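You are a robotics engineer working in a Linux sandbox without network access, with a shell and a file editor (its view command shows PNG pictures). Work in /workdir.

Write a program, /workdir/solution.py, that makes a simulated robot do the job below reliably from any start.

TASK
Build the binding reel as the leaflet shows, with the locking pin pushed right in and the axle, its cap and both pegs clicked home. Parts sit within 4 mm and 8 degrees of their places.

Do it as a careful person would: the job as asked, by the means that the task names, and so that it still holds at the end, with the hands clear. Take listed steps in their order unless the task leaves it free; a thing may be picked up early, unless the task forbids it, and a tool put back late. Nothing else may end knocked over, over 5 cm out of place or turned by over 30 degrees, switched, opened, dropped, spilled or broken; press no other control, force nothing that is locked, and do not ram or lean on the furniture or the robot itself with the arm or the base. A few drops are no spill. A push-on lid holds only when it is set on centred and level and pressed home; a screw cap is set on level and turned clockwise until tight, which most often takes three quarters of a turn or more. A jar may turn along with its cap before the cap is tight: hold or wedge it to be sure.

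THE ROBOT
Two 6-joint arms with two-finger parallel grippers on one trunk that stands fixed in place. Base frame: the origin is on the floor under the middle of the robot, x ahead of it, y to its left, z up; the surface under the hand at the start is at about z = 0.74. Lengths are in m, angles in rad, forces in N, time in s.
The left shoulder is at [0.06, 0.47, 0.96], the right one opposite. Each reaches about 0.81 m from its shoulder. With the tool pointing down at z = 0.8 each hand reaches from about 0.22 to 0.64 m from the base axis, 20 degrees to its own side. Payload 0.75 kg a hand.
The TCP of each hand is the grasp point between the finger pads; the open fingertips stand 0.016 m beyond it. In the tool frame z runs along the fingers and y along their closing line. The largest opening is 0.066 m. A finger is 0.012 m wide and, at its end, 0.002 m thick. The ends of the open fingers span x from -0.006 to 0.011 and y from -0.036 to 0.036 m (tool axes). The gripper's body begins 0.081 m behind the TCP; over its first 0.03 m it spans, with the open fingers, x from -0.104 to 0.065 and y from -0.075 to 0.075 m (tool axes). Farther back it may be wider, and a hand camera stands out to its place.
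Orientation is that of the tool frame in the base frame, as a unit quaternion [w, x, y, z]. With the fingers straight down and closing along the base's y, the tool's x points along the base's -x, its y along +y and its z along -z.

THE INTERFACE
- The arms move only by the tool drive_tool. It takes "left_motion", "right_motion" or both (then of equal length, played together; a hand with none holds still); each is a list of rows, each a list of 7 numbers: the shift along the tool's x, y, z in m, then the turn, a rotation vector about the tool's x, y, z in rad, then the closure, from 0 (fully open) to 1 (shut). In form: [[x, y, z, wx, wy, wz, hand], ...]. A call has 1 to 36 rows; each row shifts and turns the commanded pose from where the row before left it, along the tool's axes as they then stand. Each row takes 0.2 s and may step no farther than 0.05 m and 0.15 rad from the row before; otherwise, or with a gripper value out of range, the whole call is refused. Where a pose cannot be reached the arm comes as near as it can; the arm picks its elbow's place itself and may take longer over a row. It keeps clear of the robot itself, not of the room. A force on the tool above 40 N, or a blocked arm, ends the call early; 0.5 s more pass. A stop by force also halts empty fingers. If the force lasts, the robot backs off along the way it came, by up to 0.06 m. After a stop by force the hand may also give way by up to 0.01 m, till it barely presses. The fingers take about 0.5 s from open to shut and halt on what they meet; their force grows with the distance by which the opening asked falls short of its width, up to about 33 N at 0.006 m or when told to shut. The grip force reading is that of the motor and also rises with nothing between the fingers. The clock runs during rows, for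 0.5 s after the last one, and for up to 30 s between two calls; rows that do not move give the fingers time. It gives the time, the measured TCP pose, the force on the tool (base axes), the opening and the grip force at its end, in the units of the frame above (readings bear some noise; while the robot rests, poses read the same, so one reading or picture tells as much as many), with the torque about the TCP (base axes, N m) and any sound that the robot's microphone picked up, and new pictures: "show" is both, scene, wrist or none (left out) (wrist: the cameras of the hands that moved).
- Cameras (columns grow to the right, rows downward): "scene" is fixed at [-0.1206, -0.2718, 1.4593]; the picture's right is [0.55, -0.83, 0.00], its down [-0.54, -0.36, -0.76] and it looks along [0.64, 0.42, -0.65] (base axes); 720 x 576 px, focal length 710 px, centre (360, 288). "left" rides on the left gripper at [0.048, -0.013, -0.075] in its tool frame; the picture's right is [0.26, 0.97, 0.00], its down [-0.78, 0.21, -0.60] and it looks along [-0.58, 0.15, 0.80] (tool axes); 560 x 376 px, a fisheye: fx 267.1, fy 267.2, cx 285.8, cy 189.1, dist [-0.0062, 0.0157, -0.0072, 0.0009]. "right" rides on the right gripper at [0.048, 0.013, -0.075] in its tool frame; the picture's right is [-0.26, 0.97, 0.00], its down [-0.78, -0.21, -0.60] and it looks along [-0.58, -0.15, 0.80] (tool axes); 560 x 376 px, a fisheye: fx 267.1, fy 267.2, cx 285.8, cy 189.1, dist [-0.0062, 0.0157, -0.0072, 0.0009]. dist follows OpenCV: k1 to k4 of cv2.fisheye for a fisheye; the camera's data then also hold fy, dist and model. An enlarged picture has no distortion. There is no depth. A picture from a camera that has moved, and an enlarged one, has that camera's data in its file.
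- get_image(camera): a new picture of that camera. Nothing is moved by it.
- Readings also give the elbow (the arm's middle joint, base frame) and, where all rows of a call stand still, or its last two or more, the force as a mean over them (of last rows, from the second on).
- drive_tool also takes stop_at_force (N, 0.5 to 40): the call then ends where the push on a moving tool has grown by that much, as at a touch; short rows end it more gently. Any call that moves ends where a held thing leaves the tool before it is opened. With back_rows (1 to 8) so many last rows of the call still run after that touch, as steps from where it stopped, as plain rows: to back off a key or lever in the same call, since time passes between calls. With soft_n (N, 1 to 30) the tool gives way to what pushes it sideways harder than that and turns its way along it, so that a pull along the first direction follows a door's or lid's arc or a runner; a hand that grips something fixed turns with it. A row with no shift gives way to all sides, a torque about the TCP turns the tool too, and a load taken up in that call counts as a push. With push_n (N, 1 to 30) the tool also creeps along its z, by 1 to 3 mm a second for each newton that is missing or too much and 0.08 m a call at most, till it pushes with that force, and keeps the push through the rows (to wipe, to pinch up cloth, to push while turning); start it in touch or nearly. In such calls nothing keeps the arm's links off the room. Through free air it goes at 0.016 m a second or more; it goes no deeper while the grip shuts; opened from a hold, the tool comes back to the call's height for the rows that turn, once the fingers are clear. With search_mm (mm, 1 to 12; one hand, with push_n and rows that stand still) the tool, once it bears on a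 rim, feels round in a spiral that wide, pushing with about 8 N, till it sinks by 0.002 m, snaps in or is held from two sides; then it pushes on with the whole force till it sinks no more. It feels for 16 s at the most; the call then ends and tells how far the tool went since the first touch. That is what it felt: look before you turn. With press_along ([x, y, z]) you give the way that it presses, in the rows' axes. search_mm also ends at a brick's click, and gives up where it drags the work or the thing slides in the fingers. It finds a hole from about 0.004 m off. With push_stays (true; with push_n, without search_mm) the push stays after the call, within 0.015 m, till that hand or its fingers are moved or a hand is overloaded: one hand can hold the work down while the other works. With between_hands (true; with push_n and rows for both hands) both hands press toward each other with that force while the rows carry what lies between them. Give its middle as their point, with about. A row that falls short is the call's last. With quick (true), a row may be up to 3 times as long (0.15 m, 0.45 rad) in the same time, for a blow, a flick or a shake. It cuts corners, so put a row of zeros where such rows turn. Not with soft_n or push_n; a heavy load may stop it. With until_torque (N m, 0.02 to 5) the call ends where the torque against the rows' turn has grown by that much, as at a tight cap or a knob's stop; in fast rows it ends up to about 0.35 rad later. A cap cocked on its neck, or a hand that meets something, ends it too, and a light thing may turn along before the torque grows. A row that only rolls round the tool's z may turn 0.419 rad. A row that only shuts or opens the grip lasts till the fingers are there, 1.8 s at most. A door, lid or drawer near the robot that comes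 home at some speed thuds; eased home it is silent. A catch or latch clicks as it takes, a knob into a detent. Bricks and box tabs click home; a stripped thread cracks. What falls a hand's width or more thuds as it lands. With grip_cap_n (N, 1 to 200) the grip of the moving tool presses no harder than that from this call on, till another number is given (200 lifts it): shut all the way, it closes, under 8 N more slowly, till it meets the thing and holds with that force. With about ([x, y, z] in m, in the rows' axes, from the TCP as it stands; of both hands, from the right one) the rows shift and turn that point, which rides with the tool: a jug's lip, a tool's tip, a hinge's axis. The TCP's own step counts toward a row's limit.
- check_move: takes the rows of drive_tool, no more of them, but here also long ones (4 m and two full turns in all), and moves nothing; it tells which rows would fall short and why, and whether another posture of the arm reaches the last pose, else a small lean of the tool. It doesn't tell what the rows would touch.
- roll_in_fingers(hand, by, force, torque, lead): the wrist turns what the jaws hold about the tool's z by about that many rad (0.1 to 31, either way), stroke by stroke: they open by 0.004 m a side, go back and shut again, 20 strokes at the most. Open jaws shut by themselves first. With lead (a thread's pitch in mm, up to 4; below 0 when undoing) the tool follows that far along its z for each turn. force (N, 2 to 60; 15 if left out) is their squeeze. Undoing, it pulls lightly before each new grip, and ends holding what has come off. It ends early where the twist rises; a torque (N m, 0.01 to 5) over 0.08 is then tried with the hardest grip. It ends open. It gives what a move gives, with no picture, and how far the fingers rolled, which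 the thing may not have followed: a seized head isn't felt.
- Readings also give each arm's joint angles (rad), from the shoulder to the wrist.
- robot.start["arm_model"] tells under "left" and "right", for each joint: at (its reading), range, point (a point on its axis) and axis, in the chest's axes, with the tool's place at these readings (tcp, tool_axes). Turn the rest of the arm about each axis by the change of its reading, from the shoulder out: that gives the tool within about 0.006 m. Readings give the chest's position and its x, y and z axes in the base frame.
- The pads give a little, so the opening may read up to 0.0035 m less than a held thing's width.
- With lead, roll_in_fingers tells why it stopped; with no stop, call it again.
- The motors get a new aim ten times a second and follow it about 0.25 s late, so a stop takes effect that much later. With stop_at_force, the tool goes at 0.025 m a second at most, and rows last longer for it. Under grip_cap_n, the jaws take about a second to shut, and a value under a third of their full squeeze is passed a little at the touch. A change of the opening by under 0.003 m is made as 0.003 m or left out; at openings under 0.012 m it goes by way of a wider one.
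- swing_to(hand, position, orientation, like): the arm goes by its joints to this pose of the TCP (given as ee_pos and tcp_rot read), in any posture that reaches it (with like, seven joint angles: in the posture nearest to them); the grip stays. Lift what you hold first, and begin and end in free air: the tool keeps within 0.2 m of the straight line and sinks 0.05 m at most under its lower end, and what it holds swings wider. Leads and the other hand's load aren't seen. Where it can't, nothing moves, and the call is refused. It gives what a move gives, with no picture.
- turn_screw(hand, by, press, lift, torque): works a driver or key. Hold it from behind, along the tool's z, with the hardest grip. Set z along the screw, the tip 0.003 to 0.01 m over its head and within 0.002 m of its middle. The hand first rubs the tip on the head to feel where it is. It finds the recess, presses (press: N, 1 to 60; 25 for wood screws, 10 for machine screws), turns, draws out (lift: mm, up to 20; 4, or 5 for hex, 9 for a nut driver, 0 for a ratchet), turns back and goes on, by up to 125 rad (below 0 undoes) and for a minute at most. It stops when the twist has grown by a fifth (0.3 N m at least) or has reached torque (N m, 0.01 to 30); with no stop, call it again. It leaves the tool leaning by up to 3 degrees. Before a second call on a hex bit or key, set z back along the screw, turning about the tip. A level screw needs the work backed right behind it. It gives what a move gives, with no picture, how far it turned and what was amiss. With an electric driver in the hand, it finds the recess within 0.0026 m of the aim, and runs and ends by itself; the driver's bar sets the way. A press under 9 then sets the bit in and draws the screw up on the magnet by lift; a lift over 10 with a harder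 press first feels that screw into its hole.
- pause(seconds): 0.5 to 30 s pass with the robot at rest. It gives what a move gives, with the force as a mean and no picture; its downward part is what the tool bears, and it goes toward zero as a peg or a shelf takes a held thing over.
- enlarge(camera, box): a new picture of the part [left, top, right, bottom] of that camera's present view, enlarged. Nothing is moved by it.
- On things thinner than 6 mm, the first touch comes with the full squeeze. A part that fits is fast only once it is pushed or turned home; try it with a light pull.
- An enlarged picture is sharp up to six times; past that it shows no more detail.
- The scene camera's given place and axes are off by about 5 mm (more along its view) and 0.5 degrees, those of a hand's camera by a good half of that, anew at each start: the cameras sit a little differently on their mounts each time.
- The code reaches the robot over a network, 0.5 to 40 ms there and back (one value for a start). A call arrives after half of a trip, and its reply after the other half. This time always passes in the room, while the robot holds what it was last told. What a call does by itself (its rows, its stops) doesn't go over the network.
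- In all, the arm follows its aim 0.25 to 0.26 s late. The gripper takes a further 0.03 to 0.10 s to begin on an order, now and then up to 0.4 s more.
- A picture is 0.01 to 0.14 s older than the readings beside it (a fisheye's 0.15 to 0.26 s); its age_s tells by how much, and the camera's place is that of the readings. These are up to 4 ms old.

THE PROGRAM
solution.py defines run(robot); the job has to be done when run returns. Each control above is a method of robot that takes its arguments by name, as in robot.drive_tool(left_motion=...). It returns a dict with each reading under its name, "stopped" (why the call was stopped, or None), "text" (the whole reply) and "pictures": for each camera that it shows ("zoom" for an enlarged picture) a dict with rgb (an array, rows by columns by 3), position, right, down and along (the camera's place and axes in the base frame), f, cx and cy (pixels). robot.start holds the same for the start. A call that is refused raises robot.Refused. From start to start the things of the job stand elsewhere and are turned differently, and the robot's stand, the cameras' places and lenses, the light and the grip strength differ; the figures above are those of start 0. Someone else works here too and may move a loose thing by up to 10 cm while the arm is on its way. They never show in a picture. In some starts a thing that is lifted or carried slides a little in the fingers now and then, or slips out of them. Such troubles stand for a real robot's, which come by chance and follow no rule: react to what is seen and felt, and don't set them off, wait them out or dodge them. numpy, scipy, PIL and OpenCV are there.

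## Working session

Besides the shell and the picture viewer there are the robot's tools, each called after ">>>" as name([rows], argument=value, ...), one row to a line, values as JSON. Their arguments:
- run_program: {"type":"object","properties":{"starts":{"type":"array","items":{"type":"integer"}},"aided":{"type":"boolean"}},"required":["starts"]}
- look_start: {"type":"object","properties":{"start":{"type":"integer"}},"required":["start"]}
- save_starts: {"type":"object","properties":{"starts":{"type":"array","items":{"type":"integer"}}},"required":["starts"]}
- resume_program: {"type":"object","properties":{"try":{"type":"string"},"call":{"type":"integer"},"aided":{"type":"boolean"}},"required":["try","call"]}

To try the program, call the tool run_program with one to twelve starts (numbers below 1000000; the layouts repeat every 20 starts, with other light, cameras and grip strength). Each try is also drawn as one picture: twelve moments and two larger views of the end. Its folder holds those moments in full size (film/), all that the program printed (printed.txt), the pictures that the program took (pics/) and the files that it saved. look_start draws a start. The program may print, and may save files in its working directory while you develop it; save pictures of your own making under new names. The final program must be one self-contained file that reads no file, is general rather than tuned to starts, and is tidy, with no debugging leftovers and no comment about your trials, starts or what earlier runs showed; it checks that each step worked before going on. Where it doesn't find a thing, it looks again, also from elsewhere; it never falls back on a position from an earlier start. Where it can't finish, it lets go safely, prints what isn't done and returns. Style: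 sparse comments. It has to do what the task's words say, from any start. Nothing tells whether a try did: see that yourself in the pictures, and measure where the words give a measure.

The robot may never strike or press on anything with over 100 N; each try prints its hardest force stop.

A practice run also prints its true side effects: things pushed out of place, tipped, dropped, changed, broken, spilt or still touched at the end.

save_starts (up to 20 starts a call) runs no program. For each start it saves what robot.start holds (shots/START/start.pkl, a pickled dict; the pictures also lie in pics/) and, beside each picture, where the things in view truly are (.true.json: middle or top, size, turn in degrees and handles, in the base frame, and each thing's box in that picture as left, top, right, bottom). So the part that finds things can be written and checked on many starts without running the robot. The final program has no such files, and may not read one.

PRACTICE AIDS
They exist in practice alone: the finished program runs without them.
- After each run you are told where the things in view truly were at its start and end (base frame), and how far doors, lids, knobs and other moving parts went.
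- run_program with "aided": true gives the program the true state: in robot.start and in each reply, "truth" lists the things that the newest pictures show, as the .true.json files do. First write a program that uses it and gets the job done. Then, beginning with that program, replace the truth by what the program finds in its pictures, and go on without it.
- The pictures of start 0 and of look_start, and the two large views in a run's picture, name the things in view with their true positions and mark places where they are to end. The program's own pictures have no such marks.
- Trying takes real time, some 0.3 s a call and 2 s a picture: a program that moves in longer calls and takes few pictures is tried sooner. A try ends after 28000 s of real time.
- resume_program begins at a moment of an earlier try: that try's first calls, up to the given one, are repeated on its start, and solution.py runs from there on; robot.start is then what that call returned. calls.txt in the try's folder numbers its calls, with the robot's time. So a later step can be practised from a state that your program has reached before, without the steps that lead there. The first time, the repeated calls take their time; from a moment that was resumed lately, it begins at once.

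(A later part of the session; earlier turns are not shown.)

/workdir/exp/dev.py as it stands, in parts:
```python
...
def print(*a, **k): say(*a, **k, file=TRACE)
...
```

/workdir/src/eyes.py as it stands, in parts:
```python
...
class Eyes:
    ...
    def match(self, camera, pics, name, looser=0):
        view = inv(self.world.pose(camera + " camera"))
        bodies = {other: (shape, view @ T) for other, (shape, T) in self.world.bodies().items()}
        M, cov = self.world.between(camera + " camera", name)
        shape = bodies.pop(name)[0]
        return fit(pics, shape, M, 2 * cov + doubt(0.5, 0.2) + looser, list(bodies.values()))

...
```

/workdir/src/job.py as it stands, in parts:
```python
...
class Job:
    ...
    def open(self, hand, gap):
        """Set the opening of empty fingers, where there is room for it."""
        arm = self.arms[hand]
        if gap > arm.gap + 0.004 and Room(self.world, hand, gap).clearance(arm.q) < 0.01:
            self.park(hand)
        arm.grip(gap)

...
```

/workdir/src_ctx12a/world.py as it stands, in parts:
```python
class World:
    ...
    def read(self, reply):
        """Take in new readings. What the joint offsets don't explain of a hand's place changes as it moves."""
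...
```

View /workdir/tmp/a.png

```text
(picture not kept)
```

```bash
cd /workdir; cat src/slide.py; grep -E "^base off|^  shove|^  miss" runs/048_start165/trace.txt | head -70 | cut -c1-130
```

```text
# On the table's plane, points and directions are complex numbers.
BASE_HALF, TRAY_HALF = 0.13 + 0.085j, 0.15 + 0.125j
BASE_DRAG, BASE_RADIUS = 9.0, 0.125
Shove = namedtuple("Shove", "point force length")
SHOVES = Shove(*map(np.array, zip(*[
    (k * point, k * inward * np.exp(1j * skew), length)
    for point, inward in [(x + 0.085j, -1j) for x in (-0.108, -0.055, 0, 0.055, 0.108)]
    + [(0.13 + y * 1j, -1) for y in (-0.062, 0, 0.062)]
    for k in (1, -1) for skew in (-0.4, -0.2, 0, 0.2, 0.4) for length in (0.014, 0.026, 0.042, 0.06)])))


def planar(T):
    return T[0, 3] + 1j * T[1, 3], yaw_of(T)


def spatial(c, z=0.0):
    return np.stack(np.broadcast_arrays(np.real(c), np.imag(c), z), -1)


def shoved(place, yaw, shove, part=1.0):
    """Where the base gets to when it is pushed at a point of its edge."""
    turn = (np.conj(shove.point) * shove.force).imag / BASE_RADIUS ** 2 * shove.length * part
    return place + shove.force * shove.length * part * np.exp(1j * (yaw + turn / 2)), yaw + turn


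def base_clearance(world, place, yaw):
    """How far the base there keeps from the trays, the leaflet and the table's front edge."""
    def corners(c, a, half):
        return [c + k * np.exp(1j * a) * h for k in (1, -1) for h in (half, np.conj(half))]

    def outside(points, c, a, half):
        local = [(p - c) * np.exp(-1j * a) for p in points]
        return [np.maximum(abs(p.real) - half.real, abs(p.imag) - half.imag) for p in local]

    trays, own = [planar(world.pose(name)) for name in OWNER], corners(place, yaw, BASE_HALF)
    gaps = [0.21 - abs((p - (trays[0][0] + trays[1][0]) / 2).real + 0.005) for p in own]
    for tray in trays:
        gaps += outside(own, *tray, TRAY_HALF) + outside(corners(*tray, TRAY_HALF), place, yaw, BASE_HALF)
    return np.min(gaps, 0)


def station_rating(rooms, B):
    """How easily the hands reach their work with the base at pose B."""
    return min(max(rooms[OWNER[PARTS[name].tray]].ease(B @ PARTS[name].place @ spun(spin) @ grasp.pose)[1]
                   for spin in spins for grasp in HOLDS[name].grasps[-2:])
               for name, spins in (("post", [0]), ("roll", [-1.2, 1.2]), ("cap", [-1.2, -0.9, 0.9, 1.2])))


def base_station(world):
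    """Where the base has to stand for both hands to reach their work, with the axle toward the robot."""
    rooms, options = {hand: Room(world, hand) for hand in SIDE}, []
    middle = np.mean([world.pose(name)[0, 3] for name in OWNER])
    for x in middle + np.arange(-0.06, 0.001, 0.015):
        for yaw in np.radians([160, 167, 174, 181]):
            for y in np.arange(0.07, 0.28, 0.01):
                free, B = base_clearance(world, x + 1j * y, yaw), flat(x, y, TABLE, yaw)
                if free > 0.02:
                    options.append((min(station_rating(rooms, B), 0.9) + min(free, 0.035) * 5 + 0.2 * yaw - 0.3 * (x + y), B))
    return best(options)[1]


def strain(hand, point, force):
    """Roughly, how far a shoulder gives way when its hand pushes there in that direction; from 1 on it is of no use."""
    arm = point - complex(*shoulder(hand)[:2])
    near = np.min([abs(arm - 0.216 * force * lean) for lean in (0.3, 0.3 + 0.5j, 0.3 - 0.5j, 0.5j, -0.5j)], 0)
    return abs(arm * (np.conj(arm) * force).imag) / 0.42 + (near > 0.57)


def first_shove(world, goal, allowed, depth=14, beam=300):
    """The number of the shove that begins the best way toward the goal, by a beam search; None if none is worth it."""
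    def left(place, yaw):
        turn = np.maximum(abs(yaw - heading) - 0.07, 0)
        return np.maximum(abs(place - target) - 0.012, 0) / (0.012 + 0.06 * np.minimum(turn, 0.3)) + turn / 0.05

    def effort(place, yaw):
        point, force = place + SHOVES.point * np.exp(1j * yaw), SHOVES.force * np.exp(1j * yaw)
        return np.minimum(*(strain(hand, point, force) for hand in SIDE)) + ((point - 0.03 * force).real > leaflet)

    place, yaw = map(np.atleast_1d, planar(world.pose("base")))
    (target, heading), leaflet = planar(goal), leaflet_foot(world) - 0.01
    heading, first, spent, visited = yaw[0] + wrap(heading - yaw[0]), None, np.zeros(1), []
    least, chosen = min(0.014, base_clearance(world, place, yaw)[0] - 0.002), (left(place, yaw)[0], None)
    for step in range(1, depth):
        if chosen[0] <= spent.min() + 0.4:
            break
        ends = [shoved(place[:, None], yaw[:, None], SHOVES, part) for part in (0, 0.5, 1)]
        hard = np.maximum(effort(*ends[0]), effort(*ends[2]))
        fine = np.all([hard < 1] + [base_clearance(world, *end) > least for end in ends[1:]], 0)
        row, column = np.nonzero(fine & (allowed | (step > 1)))
        place, yaw, first = ends[2][0][row, column], ends[2][1][row, column], column if step == 1 else first[row]
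        spent = spent[row] + 0.4 + 1.5 * hard[row, column] ** 4
        cells = np.round([place.real / 0.01, place.imag / 0.01, yaw / 0.05]).T @ (1, 1e3, 1e6)
        order = np.argsort(left(place, yaw) + spent)
        order = order[np.sort(np.unique(cells[order], return_index=True)[1])]
        order = order[~np.isin(cells[order], visited)][:beam]
        if not len(order):
            break
        place, yaw, first, spent, visited = place[order], yaw[order], first[order], spent[order], np.r_[visited, cells[order]]
        chosen = min(chosen, (left(place, yaw)[0] + spent[0], first[0]), key=lambda pair: pair[0])
    return chosen[1]


def track(place, yaw, shove, part):
    """The point that is pushed and the direction of the push, after that part of a shove."""
    place, yaw = shoved(place, yaw, shove, part)
    return place + np.exp(1j * yaw) * shove.point, np.exp(1j * yaw) * shove.force


def shove_pose(world, shove, hands):
    """The hand for a shove, and its pose as it meets the base: (score, (hand, pose))."""
    points, forces = track(*planar(world.pose("base")), shove, np.array([0, 0.5, 1]))
    ahead, options = spatial(forces[1]), []
    side, shifts = np.cross(Z, ahead), [spatial(-0.012 * forces[0], z) for z in (0, 0.05)] + [*spatial(points[1:] - points[0])]
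    for hand in hands:
        room, firm = Room(world, hand, 0, skip=("base", *ROBOT)), 1 - 0.6 * min(strain(hand, points, forces).max(), 1) ** 2
        for lean, sway, k in itertools.product((0.4, 0.2, 0.0), (-0.7, -0.35, 0, 0.35, 0.7), (1, -1)):
            tips = spatial(points[0], TABLE + 0.011) - ahead * (0.009 - 0.01 * lean)
            T = aim(tips, lean * ahead + sway * side - Z, k * side) @ pose(-TIP)
            score = room.rate([pose(shift) @ T for shift in shifts], 0.005)
            options.append((score * firm * (1 + lean - 0.3 * abs(sway)), (hand, T)))
    return best(options)


def plan_shove(world, goal, hands):
    """The next shove, its hand and its pose; None if the base can't be brought nearer to the goal."""
    allowed = np.ones(len(SHOVES.point), bool)
    while (i := first_shove(world, goal, allowed)) is not None:
        shove = Shove(*(column[i] for column in SHOVES))
        score, (hand, T) = shove_pose(world, shove, hands)
        if score > 0.13:
            return shove, hand, T
        allowed &= (SHOVES.point != shove.point) | (SHOVES.length < shove.length)
base off [  58.45  -15.43 -129.08] -1.0 0.66
  shove right [-0.13-0.06j  0.98+0.2j   0.04+0.j  ] [ 0.19  0.32 -0.93] part 1.11 strain 0.24
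  miss [-2.83 -8.51  3.32] of 6.0
base off [  87.93   16.51 -119.92] -1.0 0.67
  shove left [ 0.13+0.06j -0.92+0.39j  0.06+0.j  ] [-0.05 -0.47 -0.88] part 1.21 strain 0.52
  miss [ 19.8  -26.62 -16.74] of 29.0
base off [  66.53  -19.2  -107.95] -1.0 0.68
  shove right [-0.13+0.j  1.  +0.j  0.04+0.j] [ 0.43  0.2  -0.88] part 1.01 strain 0.28
  miss [ 0.97 -0.65  0.82] of -0.0
base off [  86.14   21.17 -107.23] -1.0 0.68
  shove left [ 0.13+0.06j -0.92+0.39j  0.06+0.j  ] [ 0.06 -0.47 -0.88] part 1.22 strain 0.48
  miss [ 11.96 -21.85 -12.9 ] of 29.0
base off [ 68.38 -27.14 -91.14] -1.0 0.69
  shove left [ 0.11-0.09j -0.39+0.92j  0.03+0.j  ] [ 0.11 -0.31 -0.94] part 1.16 strain 0.64
  miss [ 3.1  -7.13  2.12] of 7.0
base off [ 46.48 -34.74 -81.7 ] -1.0 0.68
  shove right [-0.11+0.09j  0.2 -0.98j  0.06+0.j  ] [ 0.34  0.15 -0.93] part 1.01 strain 0.19
  miss [-9.03  5.48  2.96] of 20.0
base off [100.23 -21.1  -58.6 ] -1.0 0.68
  shove left [0.11+0.09j 0.2 -0.98j 0.01+0.j  ] [ 0.31  0.2  -0.93] part 0.9 strain 0.51
  miss [-2.45 -3.15 -1.14] of -6.0
base off [114.73 -14.63 -65.69] -1.0 0.68
  shove right [-0.13+0.06j  0.92-0.39j  0.01+0.j  ] [ 0.57 -0.04 -0.82] part 1.2 strain 0.7
  miss [-1.84 -1.87  1.  ] of -0.0
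base off [117.4    0.37 -64.79] -1.0 0.68
  shove left [0.11-0.09j 0.2 +0.98j 0.06+0.j  ] [ 0.12 -0.31 -0.94] part 0.96 strain 0.51
  miss [-4.2  -0.6   0.02] of 26.0
base off [ 67.45 -23.09 -39.17] -1.0 0.68
  shove left [0.11-0.09j 0.39+0.92j 0.06+0.j  ] [-0.16 -0.12 -0.98] part 1.02 strain 0.47
  miss [-12.92   4.75  -1.4 ] of 30.0
base off [ 30.09 -67.78 -10.83] -1.0 0.68
  shove right [0.06+0.09j 0.39-0.92j 0.06+0.j  ] [ 0.02  0.37 -0.93] part 1.03 strain 0.31
  miss [-23.09   1.23   0.44] of -19.0
base off [ 51.77 -21.75 -29.11] -1.0 0.68
  shove left [0.11-0.09j 0.39+0.92j 0.06+0.j  ] [-0.26 -0.27 -0.93] part 1.01 strain 0.44
  miss [-17.48   5.82  -1.95] of 29.0
base off [ 27.42 -73.47  -1.74] -1.0 0.69
  shove right [0.06+0.09j 0.39-0.92j 0.06+0.j  ] [-0.04  0.37 -0.93] part 1.02 strain 0.43
  miss [-23.37  -0.4    0.22] of -19.0
base off [ 42.32 -23.45 -20.12] -1.0 0.68
  shove left [0.  +0.09j 0.39-0.92j 0.06+0.j  ] [ 0.33 -0.04 -0.94] part 0.99 strain 0.59
  miss [-6.93  1.8  -5.3 ] of -7.0
base off [ 54.72  30.01 -32.6 ] -1.0 0.68
  shove left [0.11-0.09j 0.39+0.92j 0.06+0.j  ] [-0.27 -0.25 -0.93] part 1.0 strain 0.38
  miss [-16.89   5.53  -1.54] of 29.0
base off [ 26.61 -19.72  -5.25] 0.25 0.68
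  shove left [0.06+0.09j 0.39-0.92j 0.06+0.j  ] [ 0.33  0.01 -0.94] part 1.0 strain 0.42
  miss [-8.07  4.64 -2.64] of -19.0
base off [ 29.51  31.59 -26.64] -1.0 0.68
  shove left [0.11-0.09j 0.39+0.92j 0.06+0.j  ] [-0.24 -0.28 -0.93] part 0.98 strain 0.34
  miss [-17.13   5.25  -1.81] of 29.0
base off [  6.57 -20.11   0.17] 0.56 0.68
  shove right [0.  +0.09j 0.39-0.92j 0.01+0.j  ] [ 0.2   0.43 -0.88] part 1.84 strain 0.74
  miss [-9.07  1.17  2.14] of -3.0
base off [ 8.58  0.32 -0.95] 0.61 0.68
  miss [-0.75  0.67  3.6 ] [0.01 0.48 0.28] 2
  miss [ 0.2  -0.34  4.46] [-0.15 -0.12  0.02] 2
  miss [3.06 4.54 5.73] [ 0.01 -0.22 -0.33] 2
  miss [ 1.33 -0.54  3.55] [ 0.34 -0.03  0.07] 2
  miss [-0.19  0.02  0.42] [-0.13  0.49  0.04] 3
  miss [-0.45  1.69  1.48] [ 0.42  0.17 -0.14] 2
  miss [-0.36 -1.89  1.64] [-0.1   0.37 -0.09] 2
  miss [ 1.45 -2.16 -2.13] [-0.34  0.17  1.18] 2
  miss [2.15 1.69 4.59] [-0.03  0.65  0.08] 1
  miss [1.51 2.41 4.35] [-1.08 -2.06  0.17] 2
  miss [ 0.73 -1.77  6.74] [-1.27 -1.17  0.07] 2
  miss [0.06 2.96 2.39] [ 2.05 -0.99 -0.02] 2
  miss [0.34 2.35 8.48] [ 3.69 -4.1   0.44] 2
  miss [ 0.22  0.08 -1.21] [-0.05 -0.21 -0.19] 3
  miss [-0.23 -0.88 -0.72] [ 0.08  0.6  -0.11] 2
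```

```bash
cd /workdir; python3 - <<'E'
import glob,re,numpy as np
F=[];stops=0
for f in glob.glob('runs/04[5-8]*/trace.txt'):
    L=open(f).read().split('\n'); prev=None
    for l in L:
        m=re.match(r'    step \S+ lag (\S+) z (\S+) drag (\S+) (\[.*\])',l)
        if m: F.append([float(m[1]),float(m[3]),np.linalg.norm(eval(m[4])),eval(m[4])[2]])
        if l.startswith('== slid'): break
        if 'passed its limit' in l: print(f.split('/')[1],l[:12],np.round(F[-1],1))
F=np.array(F); print(len(F),np.percentile(F[:,2],[50,75,90,95,99]).round(1),[(t,int((F[:,2]>t).sum())) for t in (24,26,28,30,33)])
print(F[F[:,2]>26].round(0).tolist()[:40])
E
```

```text
048_start300    #519 driv [-0.2  9.6 10.5  0.6]
048_start300 Trying again [-0.2  9.6 10.5  0.6]
048_start300 RESULT plain [-0.2  9.6 10.5  0.6]
048_start174    #122 driv [ 7.   7.3 28.4 17.2]
1184 [11.  13.3 16.1 18.5 21.5] [(24, 1), (26, 1), (28, 1), (30, 0), (33, 0)]
[[7.0, 7.0, 28.0, 17.0]]
```

```bash
cd /workdir && ls && cat build.sh && grep -n "0.35" src/plan.py && grep -n "def shove" -A70 src/job.py
```

```text
__pycache__
build.sh
exp
pics
runs
shots
solution.py
src
src_ctx10a
src_ctx11a
src_ctx12a
src_ctx4
src_ctx6
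src_ctx7
src_ctx8
src_ctx9
start0
tmp
#!/bin/bash
# usage: build.sh [extra dev files...]; without any, the debug prints are left out
cd /workdir
f=""; for m in kin shapes colours vision parts world arm eyes find plan slide fitting job; do [ -f src/$m.py ] && f="$f src/$m.py"; done
if [ $# = 0 ]; then cat $f | grep -v '^ *print("' > solution.py; else cat $f "$@" > solution.py; fi
python3 -m py_compile solution.py
70:            if all(q is not None for q in path) and np.abs(np.diff([start, *path], axis=0)).max() < 0.35:
127:                  @ aim((0.0035 - radius / 2, 0, 0), -face * Z, k * X) @ pose(R=rot(Y * 0.62)) @ pose(0.0042 * X - TIP),
148:                 across(0.06, (0, 20), 0.0035, 0.01) + across(0.09, (0, 30), 0.003, 0.01)
149:                 + across(0.032, (0, -30), 0.0035, 0.01), ANY_SPIN),
246:            if G[2, 2] < -0.35 and shut.rate([G], 0.004) > -0.03:
148:    def shove(self, shove, hand, T):
149-        world, arm, B = self.world, self.arms[hand], self.world.pose("base")
150-        self.park(OTHER[hand])
151-        arm.grip(0)
152-        self.go(hand, pose(spatial(-0.012 * track(*planar(B), shove, 0)[1], 0.05)) @ T)
153-        world.loosen("base", doubt((1, 1, 0), (0, 0, 0.5)))
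154-        if not self.eyes.look(hand, ["base"]) and not self.eyes.look("scene", ["base"]):
155-            raise Trouble("the base isn't where it was")
156-        T, (place, yaw) = level(world.pose("base")) @ inv(level(B)) @ T, planar(world.pose("base"))
157-        begin, ahead = track(place, yaw, shove, 0)
158-        arm.line(pose(spatial(-0.012 * ahead)) @ T)
159-        arm.line(T, 0.3)
160-        drag, part = BASE_DRAG / np.hypot(1, (np.conj(shove.point) * shove.force).imag / BASE_RADIUS), 0
161-        for _ in range(10):
162-            wanted = min(part + 0.012 / shove.length, 1)
163-            point, ahead = track(place, yaw, shove, wanted)
164-            goal = pose(spatial(point - begin)) @ T
165-            stopped = arm.press([(goal, spatial(drag * ahead))], TIP, 0.2)["stopped"]
166-            lag = (at(goal, TIP) - at(arm.pose, TIP)) @ spatial(ahead)
167-            travel = (np.conj(ahead) * (track(place, yaw, shove, wanted + 1e-3)[0] - point)).real * 1e3
168-            part, drag = wanted - lag / travel, drag + np.clip(lag / 0.006, -1, 2)
169-            print("    step", round(wanted, 2), "lag", round(lag * 1000, 1), "z", round((at(arm.pose, TIP)[2] - TABLE) * 1000), "drag", round(drag, 1), self.robot.last[hand + "_contact_force"])
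170-            if stopped or drag > 16 or (1 - part) * travel < 0.004:
171-                break
172-        print("  shove", hand, np.round(shove, 3), T[:3, 2], "part", round(part, 2), "strain", round(strain(hand, point, ahead), 2))
173-        place, yaw = shoved(place, yaw, shove, max(part, 0))
174-        world.put("base", None, flat(place.real, place.imag, TABLE, yaw), doubt((7, 7, 0.3), (0.1, 0.1, 4)))
175-        arm.line(pose(spatial(-0.01 * ahead)) @ arm.pose)
176-        arm.leave(raised(arm.pose, 0.06))
177-        if not any("base" in self.eyes.look(camera, ["base", *OWNER], firm=0.4) for camera in (hand, "scene")):
178-            raise Trouble("the base didn't slide as expected")
179-        print("  miss", step_of(flat(place.real, place.imag, TABLE, yaw), world.pose("base"))[[0, 1, 5]] * MM[[0, 1, 5]], "of", np.degrees(wrap(yaw - yaw_of(B))).round())
180-
181-    def look_at(self, camera, name, spot=None):
182-        """Look at a part together with what carries or takes it; gives the names of those that were seen."""
183-        names = [name]
184-        while names[0] != "base":
185-            names.insert(0, PARTS[names[0]].host)
186-        return self.eyes.look(camera, names, [spot or self.spot(name)])
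187-
188-    def gripping(self, hand):
189-        return abs(self.world.gap[hand] - self.width[hand]) < 0.0035
190-
191-    def check_grip(self, hand, name):
192-        if not self.gripping(hand):
193-            raise Slip(f"the {name} isn't in the fingers")
194-
195-    def fetch(self, name):
196-        """Take a part from where it lies, or out of the other hand."""
197-        world, giver = self.world, self.world.parent[name]
198-        if giver in SIDE:
199-            choice = Choices(world, name).hand_over()[1]
200-            if not choice:
201-                raise Trouble(f"the {name} can't be passed from hand to hand")
202-            self.go(giver, choice[0])
203-            hand, grasp = OTHER[giver], choice[1]
204-        else:
205-            choice = Choices(world, name, self.tried).pick(world.pose(name))[1]
206-            if not choice:
207-                raise Trouble(f"the {name} lies where the fingers can't take it")
208-            hand, grasp = choice
209-            self.park(OTHER[hand])
210-        print("fetch", name, "from", giver, hand, (world.pose(name) @ taking(grasp))[:3, 2], grasp.slack, grasp.skew)
211-        arm, self.width[hand] = self.arms[hand], grasp.width - 0.001
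212-        self.open(hand, grasp.width + (min(grasp.slack, 0.014) if giver in SIDE else grasp.slack))
213-        self.go(hand, world.pose(name) @ taking(grasp) @ along(-standoff(name, grasp.pose)))
214-        if giver in SIDE:
215-            world.shake(name)
216-            self.eyes.look(giver, [name], [self.spot(name)])
217-        seen = self.eyes.look(hand, [giver] * (giver in SUPPORTS) + [name], [self.spot(name)])
218-        if name not in seen and self.found != name and giver not in SIDE:
```

```bash
cd /workdir && cat src/plan.py
```

```text
ROBOT = "left", "right", "left arm", "right arm"
STAND = [Shape().block((0, 0.176), span(y, 0.15), (0.7, 0.856), BLACK) for y in (-0.6, -0.3, 0, 0.3, 0.6)] \
    + [Shape().rod((0.8, 0.98), 0.1, BLACK, centre=shoulder(hand)[:2]) for hand in SIDE]


def leaflet_foot(world):
    """The leaflet stands behind the trays; nothing is to go beyond this x."""
    return np.mean([world.pose(name)[0, 3] for name in OWNER]) + 0.18


class Room:
    """How freely one hand, with what it holds, can be placed among the other things."""

    def __init__(self, world, hand, gap=None, skip=(), load=None):
        self.world, self.hand = world, hand
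        bodies = world.bodies()
        held = [name for name in bodies if world.parent.get(name) == hand]
        gap = world.gap[hand] if gap is None else gap
        self.points = np.vstack([hand_shape(2 * round(gap * 500)).skin] + ([] if load is None else [load])
                                + [at(world.local[name], SHAPES[name].skin) for name in held if name not in skip])
        self.things = [(shape, inv(T), at(T, shape.middle)) for name, (shape, T) in bodies.items()
                       if name not in (hand, hand + " arm", *held, *skip)]
        self.things += [(shape, np.eye(4), shape.middle) for shape in STAND]
        self.leaflet = leaflet_foot(world)
        self.loads = [at(world.local[name], SHAPES[name].middle) for name in held]

    def clearance(self, q, far=0.03, behind=np.inf):
        T, joints, _ = chain(self.hand, q + self.world.offsets[self.hand])
        points = at(T @ self.world.local[self.hand], self.points[self.points[:, 2] < behind])
        forearm = np.linspace(joints[2], joints[3], 8)
        before = np.maximum(self.leaflet + 0.5 * (points[:, 2] - TABLE) - points[:, 0], points[:, 2] - 1.02)
        least = min(far, points[:, 2].min() - TABLE, np.maximum(before, np.abs(points[:, 1] - 0.2) - 0.3).min())
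        for shape, back, middle in self.things:
            near = points[((points - middle) ** 2).sum(1) < (shape.radius + least) ** 2]
            if len(near) and least > -0.002:
                least = min(least, shape.clearance(at(back, near), least).min())
            if np.linalg.norm(forearm - middle, axis=1).min() < shape.radius + 0.08:
                least = min(least, shape.clearance(at(back, forearm), 0.08).min() - 0.045)
        return least

    def ease(self, T):
        """From 0 at the arm's limits to 1 well within them; None out of reach."""
        q = self.world.joints_for(self.hand, T, 0.004)
        if q is None:
            return None, -1.0
        true = q + self.world.offsets[self.hand]
        stretch = UPPER + FORE - np.linalg.norm(chain(self.hand, true)[1][3] - shoulder(self.hand))
        return q, min(stretch / 0.06, (true - LOW).min() / 0.5, (HIGH - true).min() / 0.5, 1.0)

    def rate(self, poses, wanted=0.012):
        """How good a run of poses is: above 0 if all are within reach and touch nothing."""
        joints, ease = zip(*map(self.ease, poses))
        if min(ease) < 0:
            return -1.0
        free = min(self.clearance(q, wanted) for q in joints) / wanted
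        return np.sqrt(min(ease) * free) if free > 0 else free / 10

    def low_ways(self, start, goal, t):
        """Joint paths that keep the load low and near the straight line, so that it can't fall far."""
        rng = np.random.default_rng(0)
        for load, size in itertools.product(self.loads, np.linspace(0, 0.12, 80)):
            turning, shifting = (np.clip((t - 0.5) * (1 + late) + 0.5, 0, 1) for late in rng.uniform(0, 0.4, 2))
            poses = [self.world.tool(self.hand, q) for q in [start, *(start + turning * (goal - start))]]
            spots, (leave, arrive) = np.array([at(T, load) for T in poses]), size * rng.uniform((-1, -1, 0), (0.3, 1, 1), (2, 3))
            shifts = (spots[0] + shifting * (spots[-1] - spots[0]) - spots[1:]
                      + np.abs(np.sin(np.pi * t)) ** 0.7 * (leave + t * (arrive - leave)))
            path = [self.world.joints_for(self.hand, pose(shift) @ T) for shift, T in zip(shifts, poses[1:])]
            if all(q is not None for q in path) and np.abs(np.diff([start, *path], axis=0)).max() < 0.35:
                yield np.array(path)

    def arcs(self, start, goal, t):
        """Joint paths that swing ever wider."""
        up, rng = -np.eye(6)[1], np.random.default_rng(0)
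        arcs = [(lift * up, lift * up, late) for lift, late in ((0, 0), (0.15, 0), (0.3, 0), (0.3, 0.2), (0.5, 0.2))]
        arcs += [(*(rng.uniform(0, 0.7, (2, 1)) * up + rng.normal(size=(2, 6)) * wide), rng.uniform(0, 0.6))
                 for wide in np.linspace(0.05, 0.5, 150)]
        for leave, arrive, late in arcs:
            yield (start + np.clip((t - 0.5) * (1 + late) + 0.5, 0, 1) * (goal - start)
                   + np.abs(np.sin(np.pi * t)) ** 0.8 * (leave + t * (arrive - leave)))

    def passable(self, path, first, last):
        """Whether a joint path keeps clear of things, the more so the farther it is from ends with these clearances."""
        true = path[1:-1] + self.world.offsets[self.hand]
        if (true < LOW).any() or (true > HIGH).any():
            return False
        steps = np.diff([np.r_[fk(self.hand, q)[:3, 3], 0.08 * q] for q in path], axis=0)
        gone = np.r_[0, np.cumsum(np.linalg.norm(steps, axis=1))]
        return all(self.clearance(np.array([np.interp(s, gone, joint) for joint in path.T]))
                   >= min(0.7 * first + 0.15 * s, 0.7 * last + 0.15 * (gone[-1] - s), 0.025)
                   for s in np.random.default_rng(0).permutation(np.arange(0.01, gone[-1], 0.02)))

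    def route(self, goal):
        """Joint angles that lead to the goal, round what stands in the way; None if there is no way."""
        start, t = self.world.q[self.hand], np.linspace(0, 1, 21)[1:, None]
        first, last = self.clearance(start), self.clearance(goal)
        paths = itertools.chain(self.low_ways(start, goal, t), self.arcs(start, goal, t)) if last > -0.002 else ()
        return next((list(path) for path in paths if self.passable(np.vstack([start, path]), first, last)), None)


# The hand's pose on a part, the width held, how much wider the fingers open, the point that it may turn about,
# and the angle by which the part swings into line between the fingers as it is lifted.
Grasp = namedtuple("Grasp", "pose width slack pivot skew", defaults=[0.018, np.zeros(3), 0])
SNUG = 0.01


def taking(grasp):
    """The hand's pose on the part before it is lifted."""
    return grasp.pose @ pose(TIP - 0.007 * Z, rot(X * grasp.skew)) @ pose(0.007 * Z - TIP)


def grasps(point, straight, toward, closing, tilts, depth, width, slack=0.018):
    """Grasps that pinch `point` that deep behind the fingertips, at each tilt and either way round."""
    return [Grasp(aim(point, np.cos(t) * straight + np.sin(t) * toward, k * closing) @ pose(Z * depth - TIP), width, slack)
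            for t in np.radians(tilts) for k in (1, -1)]


def across(height, tilts, depth, width, side=X, closing=Y):
    """Spare grasps from one side at a height of the part, leaning toward its foot or, below 0, toward its head."""
    return grasps((0, 0, height), side, -Z, closing, tilts, depth, width, 0.012)


def by_bore(radius, half):
    """Grasps for a wheel that lies flat, with the corner of one fingertip in its bore and the other on its rim."""
    return [Grasp(pose((-0.0055, 0, face * (half - 0.0038)), rot(-0.05 * face * Y))
                  @ aim((0.0035 - radius / 2, 0, 0), -face * Z, k * X) @ pose(R=rot(Y * 0.62)) @ pose(0.0042 * X - TIP),
                  radius - 0.006, SNUG) for face in (1, -1) for k in (1, -1)]


BY_RAISED_RIM = [grasp._replace(skew=skew) for grasp in grasps((-0.041, 0, 0), X, Y, Z, (0,), 0, 0.008, 0.015)
                 for skew in (-0.5, -0.33, 0.33, 0.5)]
BY_HANDLE = [grasp._replace(pivot=HANDLE) for grasp in grasps(HANDLE + 0.019 * Z, -Z, -X, Y, (20, 45), 0.006, 0.013)]
ANY_SPIN = np.radians(np.arange(-180, 180, 10))
# In the part's frame: how it is best taken, how else if it lies awkwardly, and how it may be turned about its z.
Hold = namedtuple("Hold", "grasps spare spins")
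PEG_HOLD = Hold(grasps((0, 0, 0.033), -Z, X, Y, (25, 40), 0.006, 0.014),
                across(0.035, (38, 0), 0.003, 0.014) + across(0.018, (0, -30, -60), 0.003, 0.014), ANY_SPIN)
HOLDS = {
    "post": Hold(grasps((0, 0, 0.07), -Z, Y, X, (15, 25, 35), 0.01, 0.024),
                 [grasp for side, closing, width in ((Y, X, 0.024), (X, Y, 0.04)) for k in (1, -1)
                  for grasp in across(0.085, (65, 40, 0), 0.005, width, k * side, closing)
                  + across(0.035, (0, -35), 0.005, width, k * side, closing)], [0]),
    "pin": Hold(grasps((0, 0, 0.042), X, -Z, Y, (28, 35), 0.004, 0.008),
                across(0.045, (15,), 0.003, 0.008) + across(0.076, (0, 30), 0.004, 0.018)
                + across(0.022, (0, -30), 0.0025, 0.008), ANY_SPIN),
    "axle": Hold(grasps((0, 0, 0.064), X, -Z, Y, (0, 15, 30), 0.008, 0.01),
                 across(0.06, (0, 20), 0.0035, 0.01) + across(0.09, (0, 30), 0.003, 0.01)
                 + across(0.032, (0, -30), 0.0035, 0.01), ANY_SPIN),
    "spacer": Hold(grasps((0, 0, 0), X, -Z, Y, (0, 20, 40), 0.003, 0.026),
                   across(0.002, (0, 55, 90), 0.003, 0.026) + across(-0.002, (-40,), 0.003, 0.026), ANY_SPIN),
    "plain disc": Hold(grasps((-0.033, 0, 0), X, Y, Z, (0,), 0, 0.008), BY_RAISED_RIM + by_bore(0.055, 0.004), ANY_SPIN),
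    "roll": Hold(grasps((-0.025, 0, 0), X, Y, Z, (0,), 0, 0.032), by_bore(0.0377, 0.016), ANY_SPIN),
    "crank disc": Hold(grasps((-0.041, 0, 0), X, Y, Z, (0,), 0, 0.008),
                       BY_HANDLE + BY_RAISED_RIM + by_bore(0.055, 0.004), ANY_SPIN),
    "cap": Hold(grasps((0, 0, 0.01), X, -Z, Y, (0, 20, 40), 0.003, 0.027),
                across(0.012, (0, 55, 90), 0.003, 0.027) + across(0.006, (-30, -60, -90), 0.003, 0.027), ANY_SPIN),
    "first peg": PEG_HOLD,
    "second peg": PEG_HOLD,
    "bar": Hold(grasps((-0.028, 0, 0.007), -Z, X, Y, (25, 33, 40), 0.003, 0.022),
                grasps((-0.028, 0, 0.007), -Z, X, Y, (0,), 0.003, 0.022, 0.012)
                + grasps((-0.024, 0.003, 0.006), -Y, X, Z, (0, 35), 0.004, 0.012, 0.012)
                + grasps((-0.024, -0.003, 0.006), Y, X, Z, (0, 35), 0.004, 0.012, 0.012), [0, np.pi]),
}
OWNER = {"red tray": "left", "green tray": "right"}
# How far short of their seats the fingers must let go of parts, and how far from the axle wheels are pushed.
SHORT = {"pin": 0.035, "roll": 0.02}
BRACED = "axle", "cap"
WHEELS = {"spacer": 0.011, "plain disc": 0.014, "roll": 0.019, "crank disc": 0.014}


def standoff(name, grasp):
    """How far back from a grasp the fingertips are well clear of the part."""
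    return max(TIP[2] - at(inv(grasp), SHAPES[name].corners)[:, 2].min() + 0.025, 0.045)


def leaves_room(hand, name, T):
    """From 0 to 1, how well the hand at pose T keeps to its own side, where the other one has to hold the base down."""
    return max(1 - 1.3 * (SIDE[hand] * T[1, 2] + 0.4) ** 2, 0.15) if name in BRACED else 1


def plan_place(world, hand, name, grasp):
    """The best turn of a part about its axis for putting it in with this grasp: (score, place on the base)."""
    part, room = PARTS[name], Room(world, hand, grasp.width + 0.008, skip=(name, *ROBOT))
    if name in WHEELS and name != "spacer" and abs(grasp.pose[2, 1]) < 0.5 and grasp.width > 0.02:
        return 0, None
    host, options = world.pose(part.host), []
    for place in [part.place @ spun(spin) for spin in HOLDS[name].spins]:
        poses = [host @ place_on_host(name, place) @ along(d) @ grasp.pose for d in (SHORT.get(name, 0), part.stroke + 0.02)]
        options.append((room.rate(poses, 0.02) * leaves_room(hand, name, poses[0]), place))
    return best(options)


def compatible(held, taken):
    """Whether one hand can take a part with one grasp while the other holds it with another."""
    if taken.slack == SNUG or taken.skew:
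        return False
    for out, back, loose, wide in ((0, 0, 0, 0), (0, 0, 0, 12), (0, 0, 7, 0), (0.012, 0, 7, 0), (0, 0.012, 0, 12),
                                   (0.03, 0, 7, 0), (0, 0.03, 0, 12)):
        giver, taker = hand_shape(round(held.width * 1000) + loose), hand_shape(round(taken.width * 1000) + wide)
        T = along(out) @ inv(held.pose) @ taken.pose @ along(-back)
        if giver.clearance(at(T, taker.skin), 0.004).min() < 0.003 or taker.clearance(at(inv(T), giver.skin), 0.004).min() < 0.003:
            return False
    return True


def turned(name, grasp, step=1):
    """The grasps that are as good as this one by the part's symmetry."""
    spins = HOLDS[name].spins
    poses = [pose(grasp.pivot) @ spun(spin) @ pose(-grasp.pivot) @ grasp.pose for spin in spins[::step if len(spins) > 2 else 1]]
    if name == "crank disc" and not grasp.skew:
        poses = [T for T in poses if (T[0, 2] < 0.1 if grasp.pivot.any() else at(T, TIP)[0] < 0.015)]
    return [grasp._replace(pose=T) for T in poses]


@lru_cache(None)
def passes_to(name, i, j):
    every = HOLDS[name].grasps + HOLDS[name].spare
    return any(compatible(every[i], taken) for taken in turned(name, every[j], 3))


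class Choices:
    """The ways to take a part, from where it lies or out of the other hand."""

    def __init__(self, world, name, tried=()):
        self.world, self.name, self.tried, self.rated = world, name, tried, {}
        self.grasps = HOLDS[name].grasps + HOLDS[name].spare

    def worth(self, hand, i, passes=2):
        """How well the part goes in from this grasp, if need be after so many passes from hand to hand."""
        if (hand, i, passes) not in self.rated:
            if not passes:
                worth = plan_place(self.world, hand, self.name, self.grasps[i])[0]
            elif (worth := self.worth(hand, i, 0)) < 0.05:
                onward = sorted(((self.worth(OTHER[hand], j, passes - 1), j) for j in range(len(self.grasps))), reverse=True)
                worth = max(worth, next((0.05 * then for then, j in onward if then > 0 and passes_to(self.name, i, j)), 0))
            self.rated[hand, i, passes] = worth
        return self.rated[hand, i, passes]

    def access(self, hand, grasps, T):
        """The best of these grasps, all equally wide, for taking the part at pose T: (score, grasp)."""
        width, slack, options = grasps[0].width, grasps[0].slack, [(-1, None)]
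        shut, wide = (Room(self.world, hand, gap, skip=(self.name, *ROBOT)) for gap in (width, width + slack))
        for grasp in grasps:
            G = raised(T @ taking(grasp), 0.0015)
            if G[2, 2] < -0.35 and shut.rate([G], 0.004) > -0.03:
                score = min(wide.rate([G, G @ along(-0.04)], 0.008), shut.rate([G, raised(G, 0.05)], 0.004))
                again = sum(np.linalg.norm(apart(G, other)[3:]) < 0.6 for other in self.tried)
                options.append((score * (2 - G[2, 2]) / 3 * 0.7 ** again, grasp))
        return best(options)

    def pick(self, T):
        """The hand and grasp that suit both taking the part at pose T and putting it in: (score, (hand, grasp))."""
        options = [(0, None)]
        for i, grasp in enumerate(self.grasps):
            if i == len(HOLDS[self.name].grasps) and best(options)[0] > 0.1:
                break
            for hand in SIDE:
                score, taken = self.access(hand, turned(self.name, grasp), T)
                score *= (1.3 if hand == OWNER[PARTS[self.name].tray] else 1) * (0.05 if grasp.slack == SNUG else 1 - abs(grasp.skew))
                if score > best(options)[0]:
                    options.append((score * self.worth(hand, i), (hand, taken)))
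        return best(options)

    def hand_over(self):
        """Where the hand that has the part offers it, and the other hand's grasp: (score, (pose, grasp))."""
        world, giver, options = self.world, self.world.parent[self.name], [(0, None)]
        taker, held = OTHER[giver], Grasp(inv(world.local[self.name]), world.gap[giver])
        rooms = {hand: Room(world, hand, skip=(self.name, *ROBOT)) for hand in SIDE}
        offers = [(rooms[giver].rate([T], 0.03), T) for point in ((0.37, 0, 0.92), (0.37, 0.05, 1.0))
                  for _, T in leanings(point, (0.3, -SIDE[giver], -0.6), (0, 0.45, 0.9))]
        for i in sorted(range(len(self.grasps)), key=lambda i: -self.worth(taker, i)):
            for grasp in turned(self.name, self.grasps[i], 3):
                if 0.6 * self.worth(taker, i) > best(options)[0] and compatible(held, grasp):
                    reaches = [(score, T, T @ inv(held.pose) @ grasp.pose) for score, T in offers if score > 0.4]
                    options += [(self.worth(taker, i) * score * rooms[taker].rate([N, N @ along(-0.06)], 0.03), (T, grasp))
                                for score, T, N in reaches if (N[1, 2] - T[1, 2]) * SIDE[giver] > 0.7]
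        return best(options)


def leanings(point, way, leans):
    """Tool poses with the fingertips' foremost edge on a point, leaning from that way by these angles, to all sides."""
    poses = [(lean, aim(point, way, (0.6, 0.8, 0.01)) @ spun(turn) @ pose(R=rot(X * lean)) @ spun(roll))
             for lean in leans for turn in np.linspace(0, 2 * np.pi, 12 if lean else 1, endpoint=False)
             for roll in np.arange(8) * np.pi / 4]
    return [(lean, T @ pose(-TIP - 0.0045 * X * np.clip(4 * T[:3, 0] @ unit(way), -1, 1))) for lean, T in poses]


def in_view(world, hand, T, target):
    """From 0 to 1, how near the middle of the hand's picture the target lies."""
    return np.clip(unit(at(inv(T @ world.local[hand + " camera"]), target))[2] / 0.8, 0, 1)


def plan_push(world, name, seat):
    """The hand, and its pose in the part's frame, for pushing a part to its seat: (score, (hand, pose))."""
    top, options = (SHAPES[name].solids[0].points if name in WHEELS else SHAPES[name].corners)[:, 2].max(), []
    points = [(0, 0, top)] if name not in WHEELS else spatial(WHEELS[name] * 1j ** np.arange(1, 4), top)
    for hand in SIDE:
        room = Room(world, hand, 0, skip=(name, *ROBOT))
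        for point in points:
            for lean, G in leanings(point, -Z, (0, 0.3, 0.55, 0.8)):
                score = room.rate([seat @ along(d) @ G for d in (0, 0.03 + SHORT.get(name, 0))])
                options.append((score * np.cos(lean) ** 2 * (1 - 0.5 * abs(G[2, 1])) * leaves_room(hand, name, seat @ G), (hand, G)))
    return best(options)


def plan_hold_down(world, hand, target):
    """A pose of shut fingertips on the deck that keeps clear of the work at the target, and the way to just before it."""
    room, B, options = Room(world, hand, 0, skip=["base"]), world.pose("base"), []
    for x, y in itertools.product((0.11, 0.07, 0.03, -0.01, -0.045), (0.068, 0.035, -0.035, -0.068)):
        for lean, T in leanings(at(B, (x, y, DECK)), -Z, (0, 0.3, 0.55, 0.75, 0.95)):
            if T[:3, 2] @ B[:3, 1] * y < 0.002:
                score = max(room.ease(T)[1], 0) ** 0.3 * np.cos(lean) * (1 + 2 * x) * (3 + in_view(world, hand, T, target))
                options.append((score, T))
    chosen = 0, None, None
    for score, T in sorted(options, key=lambda pair: -pair[0]):
        if score <= 1.1 * chosen[0]:
            break
        free, before = room.clearance(world.joints_for(hand, T), 0.035, -0.015), world.joints_for(hand, T @ along(-0.035))
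        score *= min(free, -1 if before is None else room.clearance(before, 0.035)) / 0.035
        if (score > max(1.1 * chosen[0], 0.3)
                and SHAPES["base"].clearance(at(inv(B) @ raised(T, 0.012), room.points)).min() > 0.008
                and (path := Room(world, hand, 0).route(before))):
            chosen = score, T, path
    return chosen[1:]


def plan_put_down(world, hand, name):
    """The hand's pose that lays what it holds back in its cradle, or else on a free spot: (score, pose)."""
    part, bodies, grasp = PARTS[name], world.bodies(), inv(world.local[name])
    bare, laden = Room(world, hand, skip=[name]), Room(world, hand)
    spots = [np.array([x, y, 0.002]) for x in np.arange(0.32, 0.58, 0.05) for y in np.arange(-0.2, 0.65, 0.06)]
    options = [(laden, 1, pose(spot + Z * support_height(bodies, spot)) @ T) for spot in spots for T in resting_poses(name)[::8]]
    if part.cradle is not None:
        options += [(bare, 5, raised(world.pose(part.tray) @ part.cradle @ spun(spin), 0.002)) for spin in HOLDS[name].spins]
    return best((worth * room.rate([T @ grasp, raised(T @ grasp, 0.05)], 0.002), T @ grasp) for room, worth, T in options)


def plan_view(world, hand, target, distance, shapes, want=None, keep=0.025):
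    """The way to where a hand's camera best sees these things near the target point, or None.

    `want` rates the line of sight.
    """
    room, bodies, mount, options = Room(world, hand), world.bodies(), world.local[hand + " camera"], []
    gaze = rot(Y * 0.2)
    for rise in np.radians([12, 25, 40, 55, 70, 88]):
        for turn in np.linspace(0, 2 * np.pi, int(20 * np.cos(rise)) + 1, endpoint=False):
            sight = rot(Z * turn) @ rot(Y * rise) @ X
            for far in (distance, 1.3 * distance, 1.7 * distance):
                poses = [aim(target - far * sight, sight, np.cross(Z, sight)) @ spun(roll) @ pose(R=gaze)
                         @ pose(-mount[:3, 3]) for roll in np.arange(-3, 3) * np.pi / 3]
                score, q = best((ease - 0.05 * np.abs(q - world.q[hand]).sum(), q) if ease > 0 else (-9, q)
                                for q, ease in map(room.ease, poses))
                if score > -9:
                    options.append(((want(sight) if want else 1) * distance / far * np.clip(score + 0.8, 0.1, 1), q))
    chosen = 0, None
    for score, q in sorted(options, key=lambda pair: -pair[0]):
        if score <= chosen[0]:
            break
        if room.clearance(q, keep + 0.001) > keep:
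            eye = (world.tool(hand, q) @ mount)[:3, 3]
            shown = min(share_in_sight(bodies, name, eye, target, (hand, hand + " arm")) for name in shapes) if shapes else 1
            if score * shown > chosen[0] and (path := room.route(q)):
                chosen = score * shown, path
    return chosen[1]


def share_in_sight(bodies, name, eye, target, skip):
    """How much of a thing's edges near the target the other things leave in sight."""
    shape, T = bodies[name]
    points = at(T, shape.edges(at(inv(T), eye), 0.004)[0])
    points = points[np.argsort(np.linalg.norm(points - target, axis=1))[:120]]
    depth, free = np.linalg.norm(points - eye, axis=1), np.ones(len(points), bool)
    for other, (shape, T) in bodies.items():
        if other != name and other not in skip:
            free &= shape.first_hit(at(inv(T), eye), unit(points - eye) @ T[:3, :3])[0] > depth - 0.002
    return free.mean()
```

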